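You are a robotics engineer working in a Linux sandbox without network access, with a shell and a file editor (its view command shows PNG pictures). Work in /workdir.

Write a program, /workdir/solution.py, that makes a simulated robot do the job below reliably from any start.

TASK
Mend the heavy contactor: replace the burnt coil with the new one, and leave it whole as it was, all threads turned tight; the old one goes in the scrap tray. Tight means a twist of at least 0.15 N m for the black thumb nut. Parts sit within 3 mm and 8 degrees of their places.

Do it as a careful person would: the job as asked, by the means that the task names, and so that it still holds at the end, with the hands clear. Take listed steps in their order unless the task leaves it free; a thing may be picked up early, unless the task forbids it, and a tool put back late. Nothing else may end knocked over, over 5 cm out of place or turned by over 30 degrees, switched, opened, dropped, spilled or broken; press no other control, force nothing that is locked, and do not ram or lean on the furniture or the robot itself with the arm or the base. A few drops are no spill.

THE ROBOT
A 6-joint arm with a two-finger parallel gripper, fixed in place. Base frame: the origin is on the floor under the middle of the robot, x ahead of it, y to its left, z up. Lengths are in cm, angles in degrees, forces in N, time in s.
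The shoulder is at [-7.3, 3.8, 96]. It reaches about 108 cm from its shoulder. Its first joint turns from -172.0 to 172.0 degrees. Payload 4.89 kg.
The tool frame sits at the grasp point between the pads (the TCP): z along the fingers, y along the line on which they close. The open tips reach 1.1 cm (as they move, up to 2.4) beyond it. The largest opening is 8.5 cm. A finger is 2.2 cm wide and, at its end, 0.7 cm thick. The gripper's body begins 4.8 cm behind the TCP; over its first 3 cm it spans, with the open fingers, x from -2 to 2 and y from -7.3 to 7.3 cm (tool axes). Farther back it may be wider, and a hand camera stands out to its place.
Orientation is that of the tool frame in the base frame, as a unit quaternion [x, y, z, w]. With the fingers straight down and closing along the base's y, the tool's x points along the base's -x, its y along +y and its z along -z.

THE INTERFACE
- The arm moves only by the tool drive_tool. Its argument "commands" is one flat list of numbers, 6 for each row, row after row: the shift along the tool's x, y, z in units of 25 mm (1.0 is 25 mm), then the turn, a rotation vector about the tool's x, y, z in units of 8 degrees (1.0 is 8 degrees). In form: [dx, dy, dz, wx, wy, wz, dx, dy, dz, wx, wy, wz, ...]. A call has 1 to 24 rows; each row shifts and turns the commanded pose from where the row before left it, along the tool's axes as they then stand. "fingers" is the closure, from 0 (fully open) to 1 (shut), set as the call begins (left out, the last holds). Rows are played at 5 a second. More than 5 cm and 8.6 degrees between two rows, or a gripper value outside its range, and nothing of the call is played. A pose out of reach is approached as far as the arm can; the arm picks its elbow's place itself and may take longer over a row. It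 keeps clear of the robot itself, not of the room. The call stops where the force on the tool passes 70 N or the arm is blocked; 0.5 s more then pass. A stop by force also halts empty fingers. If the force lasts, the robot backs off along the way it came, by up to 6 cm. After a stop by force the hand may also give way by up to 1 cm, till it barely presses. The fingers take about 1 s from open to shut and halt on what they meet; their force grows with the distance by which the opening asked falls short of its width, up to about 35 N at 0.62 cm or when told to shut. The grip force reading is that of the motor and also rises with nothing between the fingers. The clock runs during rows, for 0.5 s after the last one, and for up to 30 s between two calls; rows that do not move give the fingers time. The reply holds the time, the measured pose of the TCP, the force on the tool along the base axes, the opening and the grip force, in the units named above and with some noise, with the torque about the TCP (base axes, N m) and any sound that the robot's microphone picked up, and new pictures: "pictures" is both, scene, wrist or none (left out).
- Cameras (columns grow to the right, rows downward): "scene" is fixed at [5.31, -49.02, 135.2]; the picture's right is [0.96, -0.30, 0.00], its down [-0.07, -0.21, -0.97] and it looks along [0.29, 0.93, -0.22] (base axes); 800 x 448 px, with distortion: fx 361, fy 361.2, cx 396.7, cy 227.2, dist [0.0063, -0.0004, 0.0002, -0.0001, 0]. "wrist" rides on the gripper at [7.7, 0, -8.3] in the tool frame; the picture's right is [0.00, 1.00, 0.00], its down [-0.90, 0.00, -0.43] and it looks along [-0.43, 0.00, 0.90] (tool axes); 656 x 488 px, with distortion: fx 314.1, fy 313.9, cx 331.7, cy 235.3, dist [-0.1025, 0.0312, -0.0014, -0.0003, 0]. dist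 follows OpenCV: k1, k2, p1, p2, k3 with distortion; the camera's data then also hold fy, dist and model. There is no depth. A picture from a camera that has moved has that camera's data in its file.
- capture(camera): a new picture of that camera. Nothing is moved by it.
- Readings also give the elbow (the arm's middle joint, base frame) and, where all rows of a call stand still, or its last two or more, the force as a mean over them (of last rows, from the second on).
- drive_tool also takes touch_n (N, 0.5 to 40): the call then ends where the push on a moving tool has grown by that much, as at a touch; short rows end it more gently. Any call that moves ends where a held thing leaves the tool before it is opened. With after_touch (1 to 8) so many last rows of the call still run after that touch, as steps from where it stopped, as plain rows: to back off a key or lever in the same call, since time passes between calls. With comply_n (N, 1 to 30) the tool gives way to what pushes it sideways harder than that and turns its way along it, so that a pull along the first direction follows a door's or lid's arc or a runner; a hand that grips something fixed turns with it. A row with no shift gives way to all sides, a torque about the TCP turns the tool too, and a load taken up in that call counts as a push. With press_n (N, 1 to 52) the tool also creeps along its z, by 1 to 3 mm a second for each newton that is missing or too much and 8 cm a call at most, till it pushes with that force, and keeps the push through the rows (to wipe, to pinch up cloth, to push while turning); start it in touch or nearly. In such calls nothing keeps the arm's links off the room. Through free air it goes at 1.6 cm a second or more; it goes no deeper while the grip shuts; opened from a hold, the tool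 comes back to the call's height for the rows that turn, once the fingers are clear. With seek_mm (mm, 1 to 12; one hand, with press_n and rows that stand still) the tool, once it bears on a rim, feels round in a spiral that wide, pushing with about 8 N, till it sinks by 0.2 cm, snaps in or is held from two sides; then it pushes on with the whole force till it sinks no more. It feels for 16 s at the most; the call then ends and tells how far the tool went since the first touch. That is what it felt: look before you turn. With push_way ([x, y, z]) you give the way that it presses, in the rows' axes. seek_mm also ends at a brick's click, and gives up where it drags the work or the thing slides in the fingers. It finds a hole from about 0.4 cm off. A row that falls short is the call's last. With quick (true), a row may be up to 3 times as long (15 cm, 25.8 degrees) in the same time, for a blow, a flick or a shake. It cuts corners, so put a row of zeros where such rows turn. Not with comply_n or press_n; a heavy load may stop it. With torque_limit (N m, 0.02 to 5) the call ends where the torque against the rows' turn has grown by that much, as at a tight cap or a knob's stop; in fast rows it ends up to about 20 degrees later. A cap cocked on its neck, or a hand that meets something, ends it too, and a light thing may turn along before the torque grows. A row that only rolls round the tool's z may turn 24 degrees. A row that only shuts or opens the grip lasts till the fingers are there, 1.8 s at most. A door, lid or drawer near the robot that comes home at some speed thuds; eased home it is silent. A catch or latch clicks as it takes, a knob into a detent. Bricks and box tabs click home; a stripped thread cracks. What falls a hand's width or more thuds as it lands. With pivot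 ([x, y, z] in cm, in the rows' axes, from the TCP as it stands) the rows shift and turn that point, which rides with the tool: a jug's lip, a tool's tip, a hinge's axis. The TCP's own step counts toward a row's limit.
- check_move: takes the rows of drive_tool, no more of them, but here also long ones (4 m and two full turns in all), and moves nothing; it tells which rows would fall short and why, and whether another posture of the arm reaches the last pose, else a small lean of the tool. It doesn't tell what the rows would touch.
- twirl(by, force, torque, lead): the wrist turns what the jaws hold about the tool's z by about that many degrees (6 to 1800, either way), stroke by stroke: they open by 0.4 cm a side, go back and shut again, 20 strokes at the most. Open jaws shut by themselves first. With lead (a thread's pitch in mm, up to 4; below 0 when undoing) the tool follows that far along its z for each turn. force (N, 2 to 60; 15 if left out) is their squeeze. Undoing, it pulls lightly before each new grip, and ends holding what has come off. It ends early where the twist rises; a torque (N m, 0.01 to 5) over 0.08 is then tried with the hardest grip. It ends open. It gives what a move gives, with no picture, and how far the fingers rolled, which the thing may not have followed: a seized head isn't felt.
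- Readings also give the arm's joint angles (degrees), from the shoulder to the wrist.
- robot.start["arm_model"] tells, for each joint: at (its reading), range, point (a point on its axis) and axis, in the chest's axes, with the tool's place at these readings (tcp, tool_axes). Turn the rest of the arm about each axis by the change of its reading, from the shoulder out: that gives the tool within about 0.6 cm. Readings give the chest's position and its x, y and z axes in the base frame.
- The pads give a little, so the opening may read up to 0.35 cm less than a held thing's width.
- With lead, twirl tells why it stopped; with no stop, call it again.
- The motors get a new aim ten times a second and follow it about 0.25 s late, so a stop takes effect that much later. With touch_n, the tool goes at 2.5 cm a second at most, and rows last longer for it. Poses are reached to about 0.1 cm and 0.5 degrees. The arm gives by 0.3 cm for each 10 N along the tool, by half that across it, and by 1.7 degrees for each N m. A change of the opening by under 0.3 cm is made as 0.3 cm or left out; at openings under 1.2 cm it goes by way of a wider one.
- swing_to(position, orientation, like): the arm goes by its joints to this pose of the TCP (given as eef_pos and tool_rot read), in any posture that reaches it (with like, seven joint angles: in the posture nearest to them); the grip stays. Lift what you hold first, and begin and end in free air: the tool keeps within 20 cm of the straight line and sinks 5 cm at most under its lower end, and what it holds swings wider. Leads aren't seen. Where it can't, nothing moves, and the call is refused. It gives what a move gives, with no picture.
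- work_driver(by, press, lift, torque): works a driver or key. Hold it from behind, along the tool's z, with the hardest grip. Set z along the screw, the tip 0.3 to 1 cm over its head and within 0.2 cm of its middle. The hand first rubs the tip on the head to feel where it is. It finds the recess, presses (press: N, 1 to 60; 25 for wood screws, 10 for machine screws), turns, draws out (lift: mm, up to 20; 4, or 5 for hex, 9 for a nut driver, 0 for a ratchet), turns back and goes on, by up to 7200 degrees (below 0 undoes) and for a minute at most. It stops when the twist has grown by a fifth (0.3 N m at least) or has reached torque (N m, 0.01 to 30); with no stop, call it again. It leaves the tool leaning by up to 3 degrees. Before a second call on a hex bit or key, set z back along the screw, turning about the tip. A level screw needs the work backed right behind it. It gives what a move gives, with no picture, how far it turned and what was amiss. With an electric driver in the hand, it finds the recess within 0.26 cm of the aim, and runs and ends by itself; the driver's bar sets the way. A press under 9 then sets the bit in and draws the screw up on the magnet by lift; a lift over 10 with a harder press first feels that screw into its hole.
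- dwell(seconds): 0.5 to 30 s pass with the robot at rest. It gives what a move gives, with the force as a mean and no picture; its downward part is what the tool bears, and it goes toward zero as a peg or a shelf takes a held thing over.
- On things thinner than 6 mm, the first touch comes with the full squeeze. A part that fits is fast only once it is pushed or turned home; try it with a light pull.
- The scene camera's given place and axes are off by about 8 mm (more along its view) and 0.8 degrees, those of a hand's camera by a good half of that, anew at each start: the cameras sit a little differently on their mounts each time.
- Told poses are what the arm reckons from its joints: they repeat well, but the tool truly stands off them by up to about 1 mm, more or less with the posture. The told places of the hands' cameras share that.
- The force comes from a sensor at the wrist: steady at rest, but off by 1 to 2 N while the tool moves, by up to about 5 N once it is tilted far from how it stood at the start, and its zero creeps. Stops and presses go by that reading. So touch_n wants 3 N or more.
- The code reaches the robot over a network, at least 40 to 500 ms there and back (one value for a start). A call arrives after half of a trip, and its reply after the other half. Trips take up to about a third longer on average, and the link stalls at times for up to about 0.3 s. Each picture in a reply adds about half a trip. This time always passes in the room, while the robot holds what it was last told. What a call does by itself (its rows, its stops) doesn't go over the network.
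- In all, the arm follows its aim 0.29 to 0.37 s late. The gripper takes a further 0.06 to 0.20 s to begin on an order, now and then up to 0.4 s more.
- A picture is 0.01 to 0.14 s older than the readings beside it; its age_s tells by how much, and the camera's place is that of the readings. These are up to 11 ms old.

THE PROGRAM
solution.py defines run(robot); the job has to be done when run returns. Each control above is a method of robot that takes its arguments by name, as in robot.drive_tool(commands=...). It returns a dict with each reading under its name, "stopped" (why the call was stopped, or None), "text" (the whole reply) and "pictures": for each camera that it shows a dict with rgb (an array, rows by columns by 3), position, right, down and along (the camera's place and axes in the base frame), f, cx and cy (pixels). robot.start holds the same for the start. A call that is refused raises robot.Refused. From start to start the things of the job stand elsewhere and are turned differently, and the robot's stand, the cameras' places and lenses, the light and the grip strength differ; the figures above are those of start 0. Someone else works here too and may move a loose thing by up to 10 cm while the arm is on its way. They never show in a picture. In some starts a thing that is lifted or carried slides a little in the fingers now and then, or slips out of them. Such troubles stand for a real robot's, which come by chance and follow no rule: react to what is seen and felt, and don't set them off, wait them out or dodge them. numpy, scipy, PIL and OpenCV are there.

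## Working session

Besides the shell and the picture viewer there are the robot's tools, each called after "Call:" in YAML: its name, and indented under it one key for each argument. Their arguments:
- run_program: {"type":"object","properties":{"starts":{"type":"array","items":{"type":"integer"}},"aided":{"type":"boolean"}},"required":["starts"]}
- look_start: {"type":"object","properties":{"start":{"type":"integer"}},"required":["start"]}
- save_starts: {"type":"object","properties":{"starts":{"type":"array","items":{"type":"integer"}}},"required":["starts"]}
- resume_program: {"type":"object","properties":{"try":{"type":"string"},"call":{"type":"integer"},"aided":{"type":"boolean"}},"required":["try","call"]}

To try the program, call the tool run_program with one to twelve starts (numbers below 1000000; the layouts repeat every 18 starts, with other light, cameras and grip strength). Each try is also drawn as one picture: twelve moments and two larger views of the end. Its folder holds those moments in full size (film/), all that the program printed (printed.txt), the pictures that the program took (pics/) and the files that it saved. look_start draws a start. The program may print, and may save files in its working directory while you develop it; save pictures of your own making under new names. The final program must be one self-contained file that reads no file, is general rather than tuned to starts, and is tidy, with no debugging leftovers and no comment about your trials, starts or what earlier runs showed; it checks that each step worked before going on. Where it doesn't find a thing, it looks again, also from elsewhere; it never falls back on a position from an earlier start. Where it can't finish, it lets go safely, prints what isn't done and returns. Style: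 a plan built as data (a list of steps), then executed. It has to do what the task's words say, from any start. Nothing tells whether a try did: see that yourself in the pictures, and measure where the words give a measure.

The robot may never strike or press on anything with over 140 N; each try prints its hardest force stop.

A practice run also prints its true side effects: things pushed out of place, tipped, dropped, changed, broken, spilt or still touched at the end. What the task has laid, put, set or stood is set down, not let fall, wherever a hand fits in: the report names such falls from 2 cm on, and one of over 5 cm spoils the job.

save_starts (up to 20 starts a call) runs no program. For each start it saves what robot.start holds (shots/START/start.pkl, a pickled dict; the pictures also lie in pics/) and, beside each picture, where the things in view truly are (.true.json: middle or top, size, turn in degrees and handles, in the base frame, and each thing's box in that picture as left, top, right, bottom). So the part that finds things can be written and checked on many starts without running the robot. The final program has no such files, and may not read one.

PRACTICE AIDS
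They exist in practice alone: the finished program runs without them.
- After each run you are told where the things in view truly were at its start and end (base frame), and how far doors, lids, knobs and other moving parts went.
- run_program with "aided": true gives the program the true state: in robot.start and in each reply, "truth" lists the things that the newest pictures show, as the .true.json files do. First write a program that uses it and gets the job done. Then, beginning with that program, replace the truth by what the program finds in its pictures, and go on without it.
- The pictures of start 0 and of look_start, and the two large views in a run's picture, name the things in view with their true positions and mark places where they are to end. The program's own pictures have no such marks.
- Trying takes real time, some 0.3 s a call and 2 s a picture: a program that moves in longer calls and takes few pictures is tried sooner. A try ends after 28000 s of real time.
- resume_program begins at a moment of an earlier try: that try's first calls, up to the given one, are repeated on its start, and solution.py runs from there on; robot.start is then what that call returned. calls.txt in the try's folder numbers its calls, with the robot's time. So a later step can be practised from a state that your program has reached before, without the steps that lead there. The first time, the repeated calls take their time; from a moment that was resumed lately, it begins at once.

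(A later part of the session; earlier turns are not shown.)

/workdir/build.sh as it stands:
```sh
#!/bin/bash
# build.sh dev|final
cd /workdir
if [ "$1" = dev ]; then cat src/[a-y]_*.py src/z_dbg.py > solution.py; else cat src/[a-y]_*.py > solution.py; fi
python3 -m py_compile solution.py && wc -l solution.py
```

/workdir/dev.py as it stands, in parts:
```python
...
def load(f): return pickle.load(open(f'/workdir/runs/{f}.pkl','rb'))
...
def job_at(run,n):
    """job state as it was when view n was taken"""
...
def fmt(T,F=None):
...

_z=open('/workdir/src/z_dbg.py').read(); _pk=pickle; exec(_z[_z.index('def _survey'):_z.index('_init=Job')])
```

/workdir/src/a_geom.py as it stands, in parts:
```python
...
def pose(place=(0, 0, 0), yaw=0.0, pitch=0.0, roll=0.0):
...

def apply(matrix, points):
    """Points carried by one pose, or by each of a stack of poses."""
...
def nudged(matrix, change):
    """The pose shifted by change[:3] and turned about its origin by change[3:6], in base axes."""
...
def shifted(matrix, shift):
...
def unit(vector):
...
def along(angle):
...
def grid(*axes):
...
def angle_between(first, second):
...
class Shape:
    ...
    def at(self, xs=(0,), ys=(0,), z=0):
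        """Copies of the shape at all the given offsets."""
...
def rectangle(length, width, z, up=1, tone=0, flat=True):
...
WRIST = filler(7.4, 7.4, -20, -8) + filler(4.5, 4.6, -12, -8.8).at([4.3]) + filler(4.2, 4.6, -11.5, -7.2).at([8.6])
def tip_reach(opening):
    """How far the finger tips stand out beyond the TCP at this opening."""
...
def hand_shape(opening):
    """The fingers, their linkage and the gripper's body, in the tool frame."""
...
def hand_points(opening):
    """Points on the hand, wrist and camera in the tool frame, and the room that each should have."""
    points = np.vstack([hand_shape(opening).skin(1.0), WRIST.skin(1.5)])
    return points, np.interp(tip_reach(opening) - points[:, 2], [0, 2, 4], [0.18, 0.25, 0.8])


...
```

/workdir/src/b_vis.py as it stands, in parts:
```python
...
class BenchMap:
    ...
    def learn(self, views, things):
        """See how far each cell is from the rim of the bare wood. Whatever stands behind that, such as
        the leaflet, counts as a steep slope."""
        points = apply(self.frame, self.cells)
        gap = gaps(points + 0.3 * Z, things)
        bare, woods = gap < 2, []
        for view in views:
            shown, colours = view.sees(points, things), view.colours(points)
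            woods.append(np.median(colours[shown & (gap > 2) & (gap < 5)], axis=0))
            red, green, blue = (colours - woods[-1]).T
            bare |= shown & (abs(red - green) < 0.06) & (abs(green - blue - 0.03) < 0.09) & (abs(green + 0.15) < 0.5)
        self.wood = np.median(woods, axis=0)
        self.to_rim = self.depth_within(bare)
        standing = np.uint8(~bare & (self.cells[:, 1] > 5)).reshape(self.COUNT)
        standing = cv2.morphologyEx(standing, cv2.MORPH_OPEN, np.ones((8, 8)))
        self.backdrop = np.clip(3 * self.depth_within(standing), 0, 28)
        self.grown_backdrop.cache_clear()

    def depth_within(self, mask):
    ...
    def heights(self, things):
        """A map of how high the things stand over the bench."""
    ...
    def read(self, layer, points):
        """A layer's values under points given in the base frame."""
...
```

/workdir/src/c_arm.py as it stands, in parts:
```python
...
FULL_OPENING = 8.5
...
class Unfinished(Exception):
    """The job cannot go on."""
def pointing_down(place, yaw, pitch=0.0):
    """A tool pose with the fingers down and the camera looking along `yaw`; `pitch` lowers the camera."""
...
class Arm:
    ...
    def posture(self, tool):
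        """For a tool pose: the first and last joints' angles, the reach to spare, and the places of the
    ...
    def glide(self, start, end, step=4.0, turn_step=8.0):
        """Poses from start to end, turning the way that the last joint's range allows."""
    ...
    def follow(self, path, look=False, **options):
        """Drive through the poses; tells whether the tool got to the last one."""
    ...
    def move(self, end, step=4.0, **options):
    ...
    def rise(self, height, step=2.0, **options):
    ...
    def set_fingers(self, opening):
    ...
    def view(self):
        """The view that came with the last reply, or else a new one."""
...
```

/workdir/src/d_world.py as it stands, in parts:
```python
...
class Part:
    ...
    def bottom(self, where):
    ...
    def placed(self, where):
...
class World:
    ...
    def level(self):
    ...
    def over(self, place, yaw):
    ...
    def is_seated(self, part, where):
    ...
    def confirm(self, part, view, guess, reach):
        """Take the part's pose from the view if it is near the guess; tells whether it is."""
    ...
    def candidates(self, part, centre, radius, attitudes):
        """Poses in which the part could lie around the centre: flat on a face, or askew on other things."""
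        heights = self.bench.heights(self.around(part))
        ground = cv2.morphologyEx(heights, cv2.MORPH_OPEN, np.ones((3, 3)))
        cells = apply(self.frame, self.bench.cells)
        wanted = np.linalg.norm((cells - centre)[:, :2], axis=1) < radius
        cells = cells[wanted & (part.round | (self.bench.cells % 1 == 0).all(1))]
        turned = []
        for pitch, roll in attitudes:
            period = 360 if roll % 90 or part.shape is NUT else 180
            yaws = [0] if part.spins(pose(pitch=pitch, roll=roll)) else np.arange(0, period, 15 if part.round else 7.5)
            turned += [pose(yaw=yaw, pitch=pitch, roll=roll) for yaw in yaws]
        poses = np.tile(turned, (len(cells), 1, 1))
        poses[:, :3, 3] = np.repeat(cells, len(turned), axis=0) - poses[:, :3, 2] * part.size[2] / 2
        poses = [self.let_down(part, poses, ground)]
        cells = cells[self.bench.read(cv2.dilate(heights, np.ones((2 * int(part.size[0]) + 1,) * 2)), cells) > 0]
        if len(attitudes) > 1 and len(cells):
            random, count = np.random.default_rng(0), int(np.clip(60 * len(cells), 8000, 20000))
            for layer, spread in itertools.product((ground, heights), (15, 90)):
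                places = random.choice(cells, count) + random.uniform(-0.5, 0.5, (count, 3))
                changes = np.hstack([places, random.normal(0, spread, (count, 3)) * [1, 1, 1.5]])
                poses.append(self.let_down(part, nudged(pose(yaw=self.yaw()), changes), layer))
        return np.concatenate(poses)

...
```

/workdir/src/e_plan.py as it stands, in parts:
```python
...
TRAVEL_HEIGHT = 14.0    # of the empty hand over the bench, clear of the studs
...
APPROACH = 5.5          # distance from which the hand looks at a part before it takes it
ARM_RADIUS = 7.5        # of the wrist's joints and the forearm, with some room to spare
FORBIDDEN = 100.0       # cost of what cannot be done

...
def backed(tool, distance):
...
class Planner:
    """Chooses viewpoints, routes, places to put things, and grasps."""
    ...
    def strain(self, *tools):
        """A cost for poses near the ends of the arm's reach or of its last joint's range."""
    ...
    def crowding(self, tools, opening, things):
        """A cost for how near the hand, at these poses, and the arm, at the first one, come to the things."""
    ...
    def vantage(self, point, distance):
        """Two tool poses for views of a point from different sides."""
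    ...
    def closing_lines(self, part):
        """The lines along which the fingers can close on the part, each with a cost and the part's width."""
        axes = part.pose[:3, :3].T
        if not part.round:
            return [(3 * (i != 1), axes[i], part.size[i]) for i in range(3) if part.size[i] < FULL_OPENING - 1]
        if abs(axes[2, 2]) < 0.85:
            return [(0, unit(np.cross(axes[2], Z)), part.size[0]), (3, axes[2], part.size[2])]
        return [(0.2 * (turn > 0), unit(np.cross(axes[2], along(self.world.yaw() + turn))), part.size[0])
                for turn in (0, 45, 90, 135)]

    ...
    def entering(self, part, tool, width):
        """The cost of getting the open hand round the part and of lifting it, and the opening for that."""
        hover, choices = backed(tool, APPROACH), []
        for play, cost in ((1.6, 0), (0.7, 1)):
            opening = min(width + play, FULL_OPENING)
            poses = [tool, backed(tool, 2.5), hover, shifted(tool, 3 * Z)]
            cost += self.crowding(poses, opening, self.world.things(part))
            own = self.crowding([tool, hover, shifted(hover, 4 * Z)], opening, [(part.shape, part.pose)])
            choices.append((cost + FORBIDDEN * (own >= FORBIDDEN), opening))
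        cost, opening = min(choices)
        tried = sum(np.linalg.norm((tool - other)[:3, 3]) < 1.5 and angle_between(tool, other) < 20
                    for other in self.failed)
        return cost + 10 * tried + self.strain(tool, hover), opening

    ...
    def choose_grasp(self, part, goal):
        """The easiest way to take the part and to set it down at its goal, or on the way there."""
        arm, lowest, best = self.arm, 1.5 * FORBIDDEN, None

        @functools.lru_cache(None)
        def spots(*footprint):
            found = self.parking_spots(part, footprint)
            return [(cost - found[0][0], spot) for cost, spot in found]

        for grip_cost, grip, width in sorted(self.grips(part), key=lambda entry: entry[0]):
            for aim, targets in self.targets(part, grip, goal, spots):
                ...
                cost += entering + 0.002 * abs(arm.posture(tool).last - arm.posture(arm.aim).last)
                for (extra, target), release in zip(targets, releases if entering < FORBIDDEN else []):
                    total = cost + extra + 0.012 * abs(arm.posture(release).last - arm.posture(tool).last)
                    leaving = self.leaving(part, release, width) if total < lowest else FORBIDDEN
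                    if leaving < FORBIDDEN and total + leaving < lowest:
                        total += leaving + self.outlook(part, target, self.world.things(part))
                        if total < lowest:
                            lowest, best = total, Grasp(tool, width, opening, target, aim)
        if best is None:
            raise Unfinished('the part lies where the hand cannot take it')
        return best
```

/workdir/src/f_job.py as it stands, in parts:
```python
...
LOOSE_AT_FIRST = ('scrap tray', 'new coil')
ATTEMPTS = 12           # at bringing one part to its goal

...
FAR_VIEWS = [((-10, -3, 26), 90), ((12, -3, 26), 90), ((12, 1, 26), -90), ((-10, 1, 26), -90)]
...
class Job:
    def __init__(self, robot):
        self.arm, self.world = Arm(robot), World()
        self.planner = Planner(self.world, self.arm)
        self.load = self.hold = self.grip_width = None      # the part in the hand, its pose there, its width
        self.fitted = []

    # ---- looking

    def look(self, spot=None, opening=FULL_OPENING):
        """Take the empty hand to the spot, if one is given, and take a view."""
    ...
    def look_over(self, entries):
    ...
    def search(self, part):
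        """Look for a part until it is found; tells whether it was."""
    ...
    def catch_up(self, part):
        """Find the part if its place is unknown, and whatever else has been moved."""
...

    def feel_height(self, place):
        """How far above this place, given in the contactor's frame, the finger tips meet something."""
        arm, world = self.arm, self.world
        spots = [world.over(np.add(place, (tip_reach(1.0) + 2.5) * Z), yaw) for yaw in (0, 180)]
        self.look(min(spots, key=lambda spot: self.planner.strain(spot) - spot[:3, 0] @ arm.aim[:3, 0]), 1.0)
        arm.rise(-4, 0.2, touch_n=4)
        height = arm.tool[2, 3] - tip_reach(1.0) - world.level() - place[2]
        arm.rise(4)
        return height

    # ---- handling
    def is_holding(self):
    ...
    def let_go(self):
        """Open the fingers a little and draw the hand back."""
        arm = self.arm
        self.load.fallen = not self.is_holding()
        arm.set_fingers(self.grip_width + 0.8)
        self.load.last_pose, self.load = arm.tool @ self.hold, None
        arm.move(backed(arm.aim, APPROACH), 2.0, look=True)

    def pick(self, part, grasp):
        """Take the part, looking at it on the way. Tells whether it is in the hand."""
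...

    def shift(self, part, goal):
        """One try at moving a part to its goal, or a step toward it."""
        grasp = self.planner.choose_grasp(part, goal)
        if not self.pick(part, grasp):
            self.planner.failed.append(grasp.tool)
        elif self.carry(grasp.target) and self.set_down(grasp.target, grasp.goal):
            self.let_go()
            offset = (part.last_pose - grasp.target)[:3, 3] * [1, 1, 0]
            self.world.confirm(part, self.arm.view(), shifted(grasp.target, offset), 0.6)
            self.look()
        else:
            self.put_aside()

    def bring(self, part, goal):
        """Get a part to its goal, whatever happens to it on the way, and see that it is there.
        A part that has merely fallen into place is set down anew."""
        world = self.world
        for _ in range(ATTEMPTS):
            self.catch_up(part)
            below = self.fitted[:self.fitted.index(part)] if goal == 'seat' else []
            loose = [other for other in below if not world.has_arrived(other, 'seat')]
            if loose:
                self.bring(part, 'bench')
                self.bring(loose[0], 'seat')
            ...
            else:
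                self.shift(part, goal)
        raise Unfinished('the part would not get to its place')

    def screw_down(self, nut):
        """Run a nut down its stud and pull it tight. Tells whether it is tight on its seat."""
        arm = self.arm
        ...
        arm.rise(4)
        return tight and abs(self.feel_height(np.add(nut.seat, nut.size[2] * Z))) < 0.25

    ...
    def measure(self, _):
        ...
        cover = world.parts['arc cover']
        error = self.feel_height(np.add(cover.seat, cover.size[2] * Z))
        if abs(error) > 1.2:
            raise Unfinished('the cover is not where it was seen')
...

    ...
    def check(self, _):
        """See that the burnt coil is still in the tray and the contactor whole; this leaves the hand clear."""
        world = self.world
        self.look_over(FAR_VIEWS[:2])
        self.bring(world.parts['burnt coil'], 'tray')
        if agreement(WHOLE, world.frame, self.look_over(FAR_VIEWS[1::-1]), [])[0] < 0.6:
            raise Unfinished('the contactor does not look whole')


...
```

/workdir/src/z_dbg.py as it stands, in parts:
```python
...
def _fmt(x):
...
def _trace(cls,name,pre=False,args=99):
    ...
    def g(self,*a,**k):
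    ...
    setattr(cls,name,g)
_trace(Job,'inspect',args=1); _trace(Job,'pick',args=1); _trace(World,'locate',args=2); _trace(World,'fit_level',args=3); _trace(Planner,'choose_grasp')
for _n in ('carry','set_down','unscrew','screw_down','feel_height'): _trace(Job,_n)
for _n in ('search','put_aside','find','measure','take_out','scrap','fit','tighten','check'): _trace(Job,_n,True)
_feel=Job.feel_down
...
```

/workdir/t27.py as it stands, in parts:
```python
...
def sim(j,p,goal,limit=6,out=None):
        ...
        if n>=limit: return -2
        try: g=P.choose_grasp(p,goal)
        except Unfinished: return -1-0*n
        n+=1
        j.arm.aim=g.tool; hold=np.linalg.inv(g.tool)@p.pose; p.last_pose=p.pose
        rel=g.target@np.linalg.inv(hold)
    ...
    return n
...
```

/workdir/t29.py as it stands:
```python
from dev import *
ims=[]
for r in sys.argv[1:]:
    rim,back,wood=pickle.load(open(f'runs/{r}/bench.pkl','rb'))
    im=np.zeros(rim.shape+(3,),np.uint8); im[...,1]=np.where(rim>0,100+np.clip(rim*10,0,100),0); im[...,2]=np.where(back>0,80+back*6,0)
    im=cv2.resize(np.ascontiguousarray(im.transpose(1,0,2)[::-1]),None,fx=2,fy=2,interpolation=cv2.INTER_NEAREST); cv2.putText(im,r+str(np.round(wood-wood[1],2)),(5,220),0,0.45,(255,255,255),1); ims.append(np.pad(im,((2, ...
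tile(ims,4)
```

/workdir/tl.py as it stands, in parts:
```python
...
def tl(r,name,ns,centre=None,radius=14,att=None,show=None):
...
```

View /workdir/v.png

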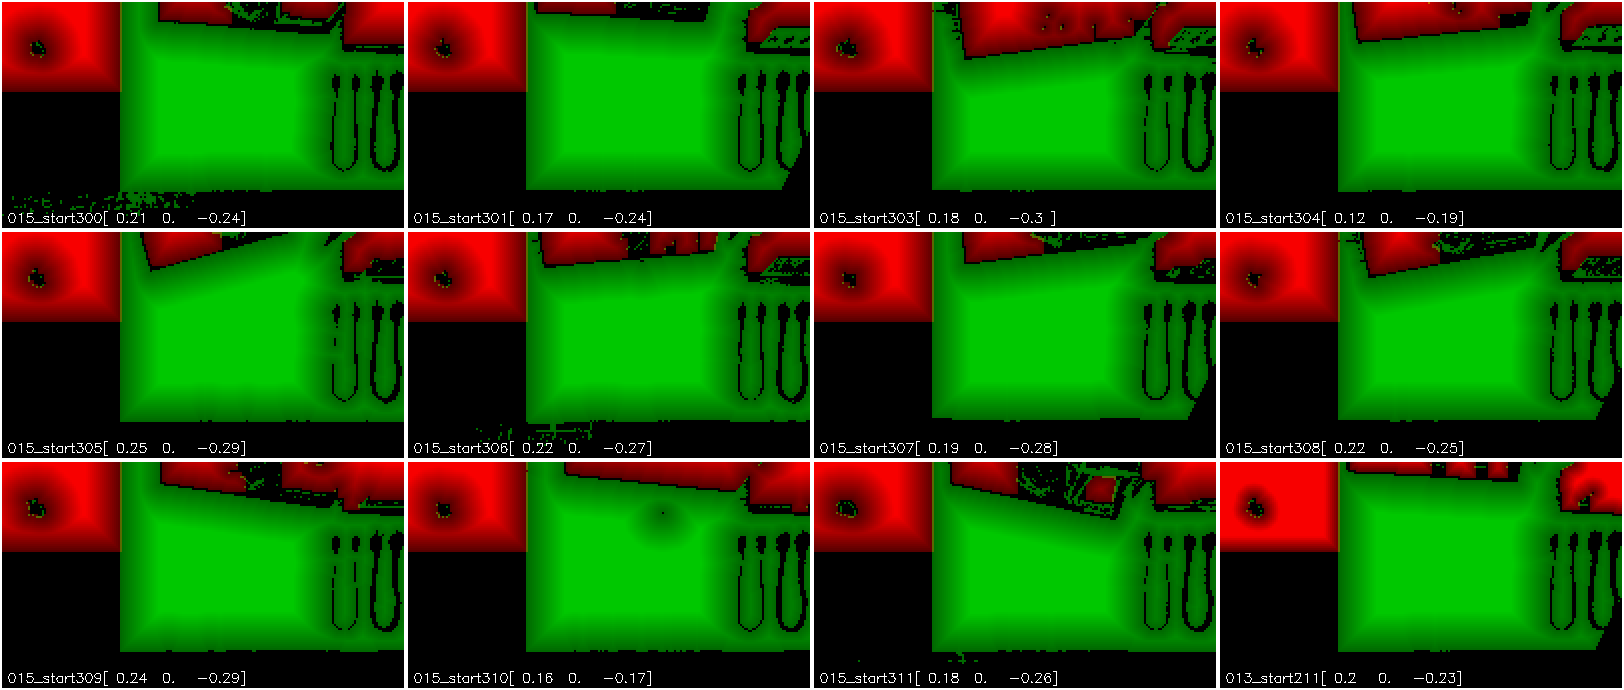

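```bash
cd /workdir && cp -r src old/src_v3 && python3 - <<'E'
def sub(f,a,b,n=1):
    s=open(f).read(); assert s.count(a)==n,(f,a,s.count(a)); open(f,'w').write(s.replace(a,b))
G,V,W,P,J=['src/'+x+'.py' for x in ('a_geom','b_vis','d_world','e_plan','f_job')]
sub(G,"""    points = np.vstack([hand_shape(opening).skin(1.0), WRIST.skin(1.5)])
""","""    tips = rectangle(2.3, 0.8, tip_reach(opening)).at(ys=(-opening / 2 - 0.4, opening / 2 + 0.4))
    points = np.vstack([tips.place, hand_shape(opening).skin(1.0), WRIST.skin(1.5)])
""")
sub(V,"""        self.to_rim = self.depth_within(bare)
        standing = np.uint8(~bare & (self.cells[:, 1] > 5)).reshape(self.COUNT)
        standing = cv2.morphologyEx(standing, cv2.MORPH_OPEN, np.ones((8, 8)))
        self.backdrop = np.clip(3 * self.depth_within(standing), 0, 28)
        self.grown_backdrop.cache_clear()
""","""        bare = self.without_specks(bare, 5)
        self.to_rim = self.depth_within(bare)
        self.backdrop = np.clip(3 * self.depth_within(self.without_specks(~bare & (self.cells[:, 1] > 5), 8)), 0, 28)
        self.grown_backdrop.cache_clear()

    def without_specks(self, mask, size):
        return cv2.morphologyEx(np.uint8(mask).reshape(self.COUNT), cv2.MORPH_OPEN, np.ones((size, size))).ravel() > 0
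""")
sub(W,"""        wanted = np.linalg.norm((cells - centre)[:, :2], axis=1) < radius
""","""        wanted = (np.linalg.norm((cells - centre)[:, :2], axis=1) < radius) & (self.bench.backdrop.ravel() < 2)
""")
sub(P,"""            return [(3 * (i != 1), axes[i], part.size[i]) for i in range(3) if part.size[i] < FULL_OPENING - 1]
""","""            return [(3 * (i != 1) + 4 * (width > FULL_OPENING - 1), axes[i], width)
                    for i, width in enumerate(part.size) if width < FULL_OPENING]
""")
sub(P,"cost + 10 * tried +","cost + 0.4 * FORBIDDEN * tried +")
sub(P,'''"""The easiest way to take the part and to set it down at its goal, or on the way there."""
        arm, lowest, best = self.arm, 1.5 * FORBIDDEN, None''','''"""The easiest way to take the part and to set it down at its goal, or on the way there; None if none."""
        arm, lowest, best = self.arm, 1.5 * FORBIDDEN, None''')
sub(P,"""        if best is None:
            raise Unfinished('the part lies where the hand cannot take it')
        return best
""",'''        return best

    def easiest(self, choices, opening, things):
        """Of several lists of tool poses, the one that gives the hand the most room."""
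        costs = [self.strain(*tools) + self.crowding([*tools, backed(tools[0], 3)], opening, things)
                 + 0.002 * abs(self.arm.posture(tools[0]).last - self.arm.posture(self.arm.aim).last)
                 for tools in choices]
        if min(costs) >= FORBIDDEN:
            raise Unfinished('the hand has no room to get at the part')
        return choices[np.argmin(costs)]

    def choose_slide(self, part):
        """Tool poses at the start and the end of a slide that takes a hemmed-in part out into the open."""
        world, bench = self.world, self.world.bench
        skin, middle, things = apply(part.pose, part.skin), part.middle(part.pose), world.things(part)
        height = part.bottom(part.pose) - world.level()
        if height > 2 or world.is_seated(part, part.pose):
            raise Unfinished('the part lies where the hand cannot take it')
        room = np.clip(np.minimum(bench.depth_within(bench.heights(things) < height + 0.3), bench.to_rim), -9, 4)

        def cost(shift):
            rooms = [np.sort(bench.read(room, skin + share * shift))[:20].mean() for share in np.linspace(0, 1, 7)]
            return 0.2 * np.linalg.norm(shift) - rooms[-1] + 5 * (rooms[0] - min(rooms))

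        shift = min((length * along(angle) for length, angle in grid((2, 4, 6), range(0, 360, 15))), key=cost)
        top = skin[np.linalg.norm((skin - middle)[:, :2], axis=1) < 2, 2].max()
        tools = [pointing_down([*middle[:2], top + tip_reach(FEELER)], yaw) for yaw in range(0, 360, 30)]
        return self.easiest([[tool, shifted(tool, shift)] for tool in tools], FEELER, things)
''')
sub(P,"FORBIDDEN = 100.0 ","FEELER = 1.0            # opening at which the finger tips touch or slide things\nFORBIDDEN = 100.0 ")
sub(J,'''        spots = [world.over(np.add(place, (tip_reach(1.0) + 2.5) * Z), yaw) for yaw in (0, 180)]
        self.look(min(spots, key=lambda spot: self.planner.strain(spot) - spot[:3, 0] @ arm.aim[:3, 0]), 1.0)
        arm.rise(-4, 0.2, touch_n=4)
        height = arm.tool[2, 3] - tip_reach(1.0) - world.level() - place[2]
        arm.rise(4)
        return height
''','''        spots = [world.over(np.add(place, tip_reach(FEELER) * Z), yaw) for yaw in (0, 180)]
        spot = min(spots, key=lambda spot: self.planner.strain(spot) - spot[:3, 0] @ arm.aim[:3, 0])
        self.touch(spot, reach)
        height = (arm.tool - spot)[2, 3]
        arm.rise(4)
        return height
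''')
sub(J,'''    def feel_height(self, place):
''','''    def touch(self, spot, reach):
        """Lower the finger tips from `reach` over the spot to as far under it; tells whether they met something."""
        self.look(backed(spot, reach), FEELER)
        return not self.arm.rise(-2 * reach, 0.2, touch_n=4)

    def feel_height(self, place, reach):
''')
sub(J,"self.feel_height(np.add(nut.seat, nut.size[2] * Z))","self.feel_height(np.add(nut.seat, nut.size[2] * Z), 2.0)")
sub(J,"""self.feel_height(np.add(cover.seat, cover.size[2] * Z))
        if abs(error) > 1.2:""","""self.feel_height(np.add(cover.seat, cover.size[2] * Z), 3.5)
        if abs(error) > 3:""")
sub(J,'''    def shift(self, part, goal):
        """One try at moving a part to its goal, or a step toward it."""
        grasp = self.planner.choose_grasp(part, goal)
        if not self.pick(part, grasp):
''','''    def slide_clear(self, part):
        """Slide a part away from its neighbours, with the finger tips on its top."""
        arm = self.arm
        start, end = self.planner.choose_slide(part)
        if self.touch(start, 1.5):
            arm.move(shifted(arm.aim, (end - start)[:3, 3]), 0.4, press_n=6)
            arm.aim = arm.tool
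        arm.rise(4)
        part.placed(None)

    def shift(self, part, goal):
        """One try at moving a part to its goal, or a step toward it."""
        grasp = self.planner.choose_grasp(part, goal)
        if grasp is None:
            self.slide_clear(part)
        elif not self.pick(part, grasp):
''')
sub(J,"""        for _ in range(ATTEMPTS):
            self.catch_up(part)""","""        for attempt in range(ATTEMPTS + 1):
            self.catch_up(part)""")
sub(J,"""                return
            else:
                self.shift(part, goal)""","""                return
            elif attempt < ATTEMPTS:
                self.shift(part, goal)""")
sub(J,"ATTEMPTS = 12 ","ATTEMPTS = 16 ")
sub('src/z_dbg.py',"_trace(Planner,'choose_grasp')","_trace(Planner,'choose_grasp'); _trace(Planner,'choose_slide')")
sub('t27.py',"""        try: g=P.choose_grasp(p,goal)
        except Unfinished: return -1-0*n
        n+=1
""","""        g=P.choose_grasp(p,goal); n+=1
        if g is None:
            try: a,b=P.choose_slide(p)
            except Unfinished: return -1
            p.placed(shifted(p.pose,(b-a)[:3,3])); out.append('SLIDE%s'%np.round(w.frame[:3,:2].T@(b-a)[:3,3],1)); continue
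""")
E
cat > t30.py <<'E'
from dev import *
import os
for r in sys.argv[1:]:
    if os.path.exists(f'runs/{r}/bench.pkl'): os.rename(f'runs/{r}/bench.pkl',f'runs/{r}/bench_old.pkl')
    job_at(r,16)
E
python3 t30.py 015_start30{0,1,3,4,5,6,7,8,9} 015_start31{0,1} 013_start211 && python3 t29.py 015_start30{0,1,3,4,5,6,7,8,9} 015_start31{0,1} 013_start211; python3 - <<'E'
from tl import *
tl('015_start301','magnet carrier',(66,67))
j=job_at('015_start305',51); w=j.world; p=w.parts['magnet carrier']; g=j.planner.choose_grasp(p,'seat'); print(fmt(g.tool,w.frame),g.width,g.opening,fmt(g.target,w.frame),g.goal)
print([fmt(t,w.frame) for t in j.planner.choose_slide(p)])
E
```

```text
doubts [] 015_start301 magnet carrier (66, 67) 7.7s <17.60 14.60 0.00 y161.4 t0.0>0.93 <17.61 14.62 -0.03 y161.4 t0.4>0.85 <17.65 14.69 2.80 y161.2 t180.0>0.62
<23.74 1.42 1.67 y-91.9 t180.0> 8.0 8.5 <23.00 4.00 0.00 y0.0 t0.0> bench
['<23.74 1.42 5.23 y0.0 t180.0>', '<23.73 5.42 5.23 y0.0 t180.0>']
```

View /workdir/v.png

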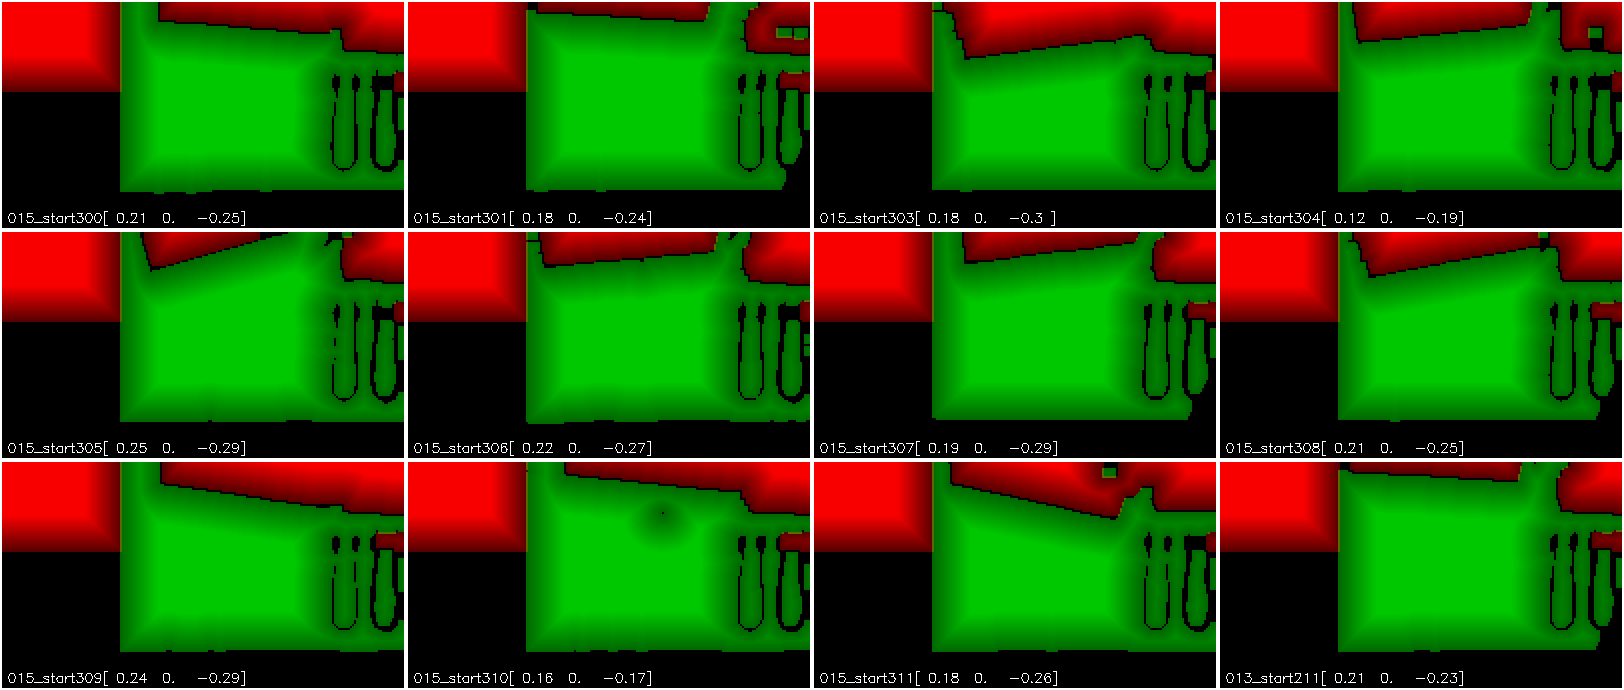

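```bash
cd /workdir && cat > extra.py <<'E'
_cg=Planner.choose_grasp; _SL={}
def _cg2(self,part,goal):
    n=_fmt(part); _SL[n]=_SL.get(n,0)+1
    if _SL[n]==(2 if n=='magnet carrier' else 1): return None
    return _cg(self,part,goal)
Planner.choose_grasp=_cg2
_cs=Planner.choose_slide
def _cs2(self,part):
    a,b=_cs(self,part); s=(b-a)[:3,3]; return a,shifted(a,4*unit(s))
Planner.choose_slide=_cs2
E
echo '{"resume":"015_start305","call":126,"plan":[["fit","magnet carrier"],["fit","terminal head"],["fit","arc cover"],["fit","right nut"]]}' > cfg.json; ./build.sh dev
```

```text
1716 solution.py
```

Call:
resume_program:
  try: "015_start305"
  call: 126

```text
start 305: the program ran to its end; ended at 1029 s after 88 calls; force stops 0; side effects: none; picture: runs/016_start305/film.png
truly, at the start (base frame, cm): new coil middle [80.2, -5.8, 75.7], turned -129.0 degrees; terminal head middle [69.0, 14.0, 82.2], turned -90.0 degrees; arc cover middle [69.0, 14.0, 84.1], turned -90.0 degrees; black thumb nut middle [69.0, 19.1, 85.5], turned -90.0 degrees; black thumb nut middle [69.0, 8.9, 85.5], turned -90.0 degrees; burnt coil middle [69.0, 14.0, 77.5], turned -90.0 degrees; scrap tray top [62.5, -4.0, 74.4], turned 90.0 degrees
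truly, at the end (base frame, cm): new coil middle [69.0, 14.0, 77.5], turned -90.0 degrees; terminal head middle [69.0, 14.0, 82.2], turned -90.0 degrees; arc cover middle [69.0, 14.0, 84.1], turned -90.0 degrees; black thumb nut middle [69.0, 8.9, 86.1], turned -89.0 degrees; burnt coil middle [62.5, -4.0, 76.1], turned -90.0 degrees; scrap tray top [62.5, -4.0, 74.4], turned 90.0 degrees; scrap tray middle [62.5, -4.0, 75.3], turned -90.0 degrees; contactor leaflet middle [101.9, 9.5, 87.3], turned -74.0 degrees; grey plug middle [77.2, -18.7, 74.6], turned -90.0 degrees; grey lead middle [64.4, -21.1, 74.3]; grey plug middle [77.2, -23.5, 74.6], turned -90.0 degrees; red plug middle [77.2, -28.9, 74.6], turned -90.0 degrees; red lead middle [64.4, -31.3, 74.3]
The coil is replaced and the contactor is whole and tight again.
```

```bash
cd /workdir; grep -E 'shift|choose|inspect|pick|!|feel_down' runs/016_start305/log.txt | cut -c1-170
```

```text
  728.2    shift magnet carrier <23.74 1.42 0.00 y-2 t0> seat call 126
  728.2    choose_grasp magnet carrier seat = Grasp(<23.74 1.42 1.67 y-92 t180> w8.0 o8.5 -> <23.00 4.00 0.00 y0 t0> bench) 
  739.5    pick magnet carrier = True 
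  745.0      feel_down True short -0.00 slide 0.00 xy [0.01 0.03] F [-0.3, -0.3, 1.2] w 7.95
  747.9    shift magnet carrier <22.96 3.98 0.00 y0 t0> seat call 133
  747.9    choose_slide magnet carrier = [<22.96 3.98 5.23 y-90 t180> <22.96 5.98 5.23 y-90 t180>] 
  789.3    inspect magnet carrier = True (4.2s)
  789.3    shift magnet carrier <23.03 7.55 0.00 y0 t0> seat call 145
  789.3    choose_grasp magnet carrier seat = Grasp(<23.03 7.55 2.64 y0 t180> w4.0 o5.6 -> <0.00 0.00 5.40 y0 t0> seat) 
  804.8    pick magnet carrier = True 
  813.9      feel_down True short 0.02 slide 0.00 xy [0.09 0.03] F [0.3, 0.2, 0.0] w 3.97
  817.0    shift terminal head <0.04 11.03 0.00 y0 t0> seat call 152
  817.0    choose_slide terminal head = [<0.04 11.03 4.83 y0 t180> <-0.48 12.96 4.83 y0 t180>] 
  856.6    inspect terminal head = True (4.6s)
  856.6    shift terminal head <-0.88 14.69 0.00 y0 t0> seat call 163
  856.6    choose_grasp terminal head seat = Grasp(<-0.88 14.69 2.22 y0 t180> w5.6 o7.2 -> <0.00 0.00 7.00 y0 t0> seat) 
  869.8    pick terminal head = True 
  877.5      feel_down True short 0.02 slide 0.00 xy [0.06 0.03] F [0.2, 0.7, 0.0] w 5.6
  880.6    shift arc cover <-0.03 -10.97 0.00 y-0 t0> seat call 170
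  880.6    choose_slide arc cover = [<-0.03 -10.97 3.83 y0 t180> <-1.77 -9.97 3.83 y0 t180>] 
  919.8    inspect arc cover = True (5.8s)
  919.8    shift arc cover <-3.34 -9.02 0.00 y-0 t0> seat call 181
  919.8    choose_grasp arc cover seat = Grasp(<-4.34 -9.01 2.68 y-0 t132> w3.0 o3.7 -> <-3.00 -11.00 0.00 y0 t0> bench) (1.0s)
  936.9    pick arc cover = True 
  942.5      feel_down True short 0.00 slide 0.00 xy [0.07 0.03] F [0.4, -1.1, -0.5] w 2.99
  945.6    shift arc cover <-3.04 -10.90 0.00 y0 t0> seat call 188
  945.6    choose_grasp arc cover seat = Grasp(<-3.04 -10.90 2.60 y0 t180> w3.0 o4.6 -> <0.00 0.00 9.40 y0 t0> seat) 
  957.1    pick arc cover = True 
  963.7      feel_down True short 0.01 slide 0.00 xy [0.01 0.  ] F [-0.2, 0.0, 1.6] w 2.99
  967.2    shift right nut <10.02 8.93 0.00 y0 t0> seat call 196
  967.2    choose_slide right nut = [<10.02 8.93 3.84 y0 t180> <10.02 10.93 3.84 y0 t180>] 
 1007.1    inspect right nut = True (3.6s)
 1007.1    shift right nut <9.96 12.81 0.00 y88 t0> seat call 207
 1007.1    choose_grasp right nut seat = Grasp(<9.96 12.81 2.64 y-0 t180> w2.4 o4.0 -> <5.10 0.00 11.40 y90 t0> seat) 
 1020.3    pick right nut = True 
 1026.1      feel_down True short 0.03 slide 0.00 xy [ 0.04 -0.02] F [0.6, 0.3, 0.4] w 2.41
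```

```bash
cd /workdir && cat > ed.py <<'E'
def sub(f,a,b,n=1):
    s=open(f).read(); assert s.count(a)==n,(f,a,s.count(a)); open(f,'w').write(s.replace(a,b))
G,V,A,W,P,J,D=['src/'+x+'.py' for x in ('a_geom','b_vis','c_arm','d_world','e_plan','f_job','z_dbg')]
E
python3 - <<'E'
from ed import *
sub(J,"""        self.fitted = []

""","""        self.fitted = []
        self.has_dropped = False

""")
sub(J,"""        self.load.fallen = not self.is_holding()
""","""        self.load.fallen = not self.is_holding()
        self.has_dropped |= self.load.fallen
""")
sub(J,"""            self.world.confirm(part, self.arm.view(), shifted(grasp.target, offset), 0.6)
            self.look()
""","""            self.world.confirm(part, self.arm.view(), shifted(grasp.target, offset), 0.6)
            stack = apply(self.world.frame, 5 * Z)
            self.look(None if grasp.goal == goal else self.planner.vantage(stack, TRAVEL_HEIGHT + 5)[0])
""")
sub(J,'''    def screw_down(self, nut):
''','''    def fetch_tray_back(self):
        """Pull the tray home by its wall if a falling part has pushed it away."""
        arm, world, tray, opening = self.arm, self.world, self.world.tray, 1.8
        self.catch_up(tray)
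        homes = [tray.first_pose @ pose(yaw=turn) for turn in tray.turns]
        home = min(homes, key=lambda home: angle_between(home, tray.pose))
        if self.has_dropped and (np.linalg.norm((home - tray.pose)[:3, 3]) > 3 or angle_between(home, tray.pose) > 20):
            walls = [pose(yaw=turn) @ pose((0, tray.size[int(turn % 180 == 0)] / 2 - 0.15, 0)) for turn in (0, 90, 180, 270)]
            grips = [wall @ pointing_down((1.2 + tip_reach(0)) * Z, turn) for wall in walls for turn in (0, 180)]
            start, end = self.planner.easiest([[tray.pose @ grip, home @ grip] for grip in grips], opening,
                                              world.things(tray))
            self.look(backed(start, APPROACH), opening)
            if arm.move(start, 0.5, touch_n=6):
                arm.set_fingers(0)
                arm.follow(arm.glide(arm.aim, end, 0.4, 3.0), touch_n=10)
                arm.set_fingers(opening)
            arm.rise(APPROACH)
            tray.placed(home)
            self.search(tray)

    def screw_down(self, nut):
''')
sub(J,"""        self.look_over(FAR_VIEWS[:2])
        self.bring""","""        self.look_over(FAR_VIEWS[:2])
        self.fetch_tray_back()
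        self.bring""")
sub(D,"'search','put_aside',","'search','put_aside','fetch_tray_back',")
E
cat > extra.py <<'E'
def _test(self,_):
    w=self.world; w.tray.first_pose=nudged(w.tray.pose,[*(w.frame[:3,:3]@[4,5,0]),0,0,35]); self.has_dropped=True
    self.check(0)
    w.tray.first_pose=nudged(w.tray.pose,[*(w.frame[:3,:3]@[-4,-5,0]),0,0,-35])
    self.check(0)
Job.test=_test
E
grep 'shift right nut' runs/015_start300/log.txt; grep 'shift left nut' runs/015_start300/log.txt;  ./build.sh dev
```

```text
  317.5    shift right nut <5.10 0.00 10.80 y0 t0> bench call 35
  780.3    shift right nut <9.89 9.02 0.00 y0 t0> seat call 140
  107.1    shift left nut <-5.10 0.00 10.80 y0 t0> bench call 23
  968.7    shift left nut <-11.09 7.96 0.00 y0 t0> seat call 157
1740 solution.py
```

```bash
cd /workdir && echo '{"resume":"015_start300","call":157,"plan":[["fit","left nut"],["test","x"]]}' > cfg.json
```

```text
(no output)
```

Call:
resume_program:
  try: "015_start300"
  call: 157

```text
start 300: the program ran to its end; ended at 1172 s after 52 calls; force stops 0; side effects: none; picture: runs/017_start300/film.png
truly, at the start (base frame, cm): new coil middle [64.8, 40.4, 75.7], turned -75.0 degrees; terminal head middle [38.9, 51.6, 82.2], turned -45.0 degrees; arc cover middle [38.9, 51.6, 84.1], turned -45.0 degrees; black thumb nut middle [35.3, 55.2, 85.5], turned -45.0 degrees; black thumb nut middle [42.5, 48.0, 85.5], turned -45.0 degrees; burnt coil middle [38.9, 51.6, 77.5], turned -45.0 degrees; scrap tray top [47.0, 34.3, 74.4], turned 135.0 degrees; grey lead middle [60.5, 23.5, 74.3]; red lead middle [67.7, 16.3, 74.3]; grey plug middle [71.2, 30.9, 74.6], turned -45.0 degrees; scrap tray middle [47.0, 34.3, 75.3], turned -45.0 degrees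; grey plug middle [67.8, 34.3, 74.6], turned -45.0 degrees; red plug middle [75.0, 27.1, 74.6], turned -45.0 degrees; brown lead middle [74.9, 9.1, 74.3]; red plug middle [78.4, 23.7, 74.6], turned -45.0 degrees
truly, at the end (base frame, cm): new coil middle [38.9, 51.7, 77.5], turned -45.0 degrees; terminal head middle [39.0, 51.6, 82.2], turned -45.0 degrees; arc cover middle [38.9, 51.6, 84.1], turned -45.0 degrees; black thumb nut middle [35.3, 55.2, 86.1], turned -47.0 degrees; black thumb nut middle [42.5, 48.0, 85.5], turned -51.0 degrees; burnt coil middle [46.9, 34.4, 76.1], turned -45.0 degrees; scrap tray top [46.9, 34.4, 74.4], turned 135.0 degrees; scrap tray middle [46.9, 34.4, 75.3], turned -45.0 degrees; contactor leaflet middle [68.1, 66.0, 87.3], turned -49.0 degrees; switch cam middle [21.1, 91.8, 74.6], turned -45.0 degrees
The coil is replaced and the contactor is whole and tight again.
```

```bash
cd /workdir; grep -E '>>|locate|!|Error' runs/017_start300/log.txt | cut -c1-170
```

```text
  968.7 >> fit left nut
  988.3 >> check 0
  996.6 >> fetch_tray_back
 1014.3 >> search scrap tray
 1024.4    locate scrap tray [v6 v7] = [[<21.87 -1.48 0.00 y-145 t0> 0.84] [<21.87 -1.48 0.00 y35 t0> 0.84]] (4.0s)
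 1038.2    locate scrap tray [v8 v9] = [[<21.90 -1.45 0.00 y-145 t0> 0.93] [<21.90 -1.45 0.00 y35 t0> 0.93]] (3.2s)
 1038.2 >> search burnt coil
 1051.4    locate burnt coil [v10 v11] = [[<21.86 -1.47 0.40 y35 t0> 1.06] [<21.85 -1.47 0.40 y35 t0> 1.06]] (8.0s)
 1069.4    locate burnt coil [v12 v13] = [[<21.83 -1.46 0.40 y34 t0> 1.05] [<21.83 -1.46 0.40 y34 t0> 1.05]] (4.5s)
 1081.2 >> check 0
 1086.3 >> fetch_tray_back
 1101.3 >> search scrap tray
 1113.8    locate scrap tray [v19 v20] = [[<17.88 -6.44 0.00 y180 t0> 0.91] [<17.88 -6.44 0.00 y180 t0> 0.91]] (4.1s)
 1127.8    locate scrap tray [v21 v22] = [[<17.88 -6.47 0.00 y180 t0> 1.00] [<17.88 -6.47 0.00 y180 t0> 1.00]] (3.3s)
 1127.8 >> search burnt coil
 1142.8    locate burnt coil [v23 v24] = [[<17.81 -6.43 0.40 y179 t0> 1.07] [<17.81 -6.43 0.40 y-1 t0> 1.07]] (7.3s)
 1160.1    locate burnt coil [v25 v26] = [[<17.84 -6.46 0.40 y-0 t0> 1.05] [<17.84 -6.46 0.40 y180 t0> 1.05]] (4.4s)
```

```bash
cd /workdir && mv extra.py old/extra_tray.py && cp cfg_drop.json cfg.json && ./build.sh dev
```

```text
1740 solution.py
```

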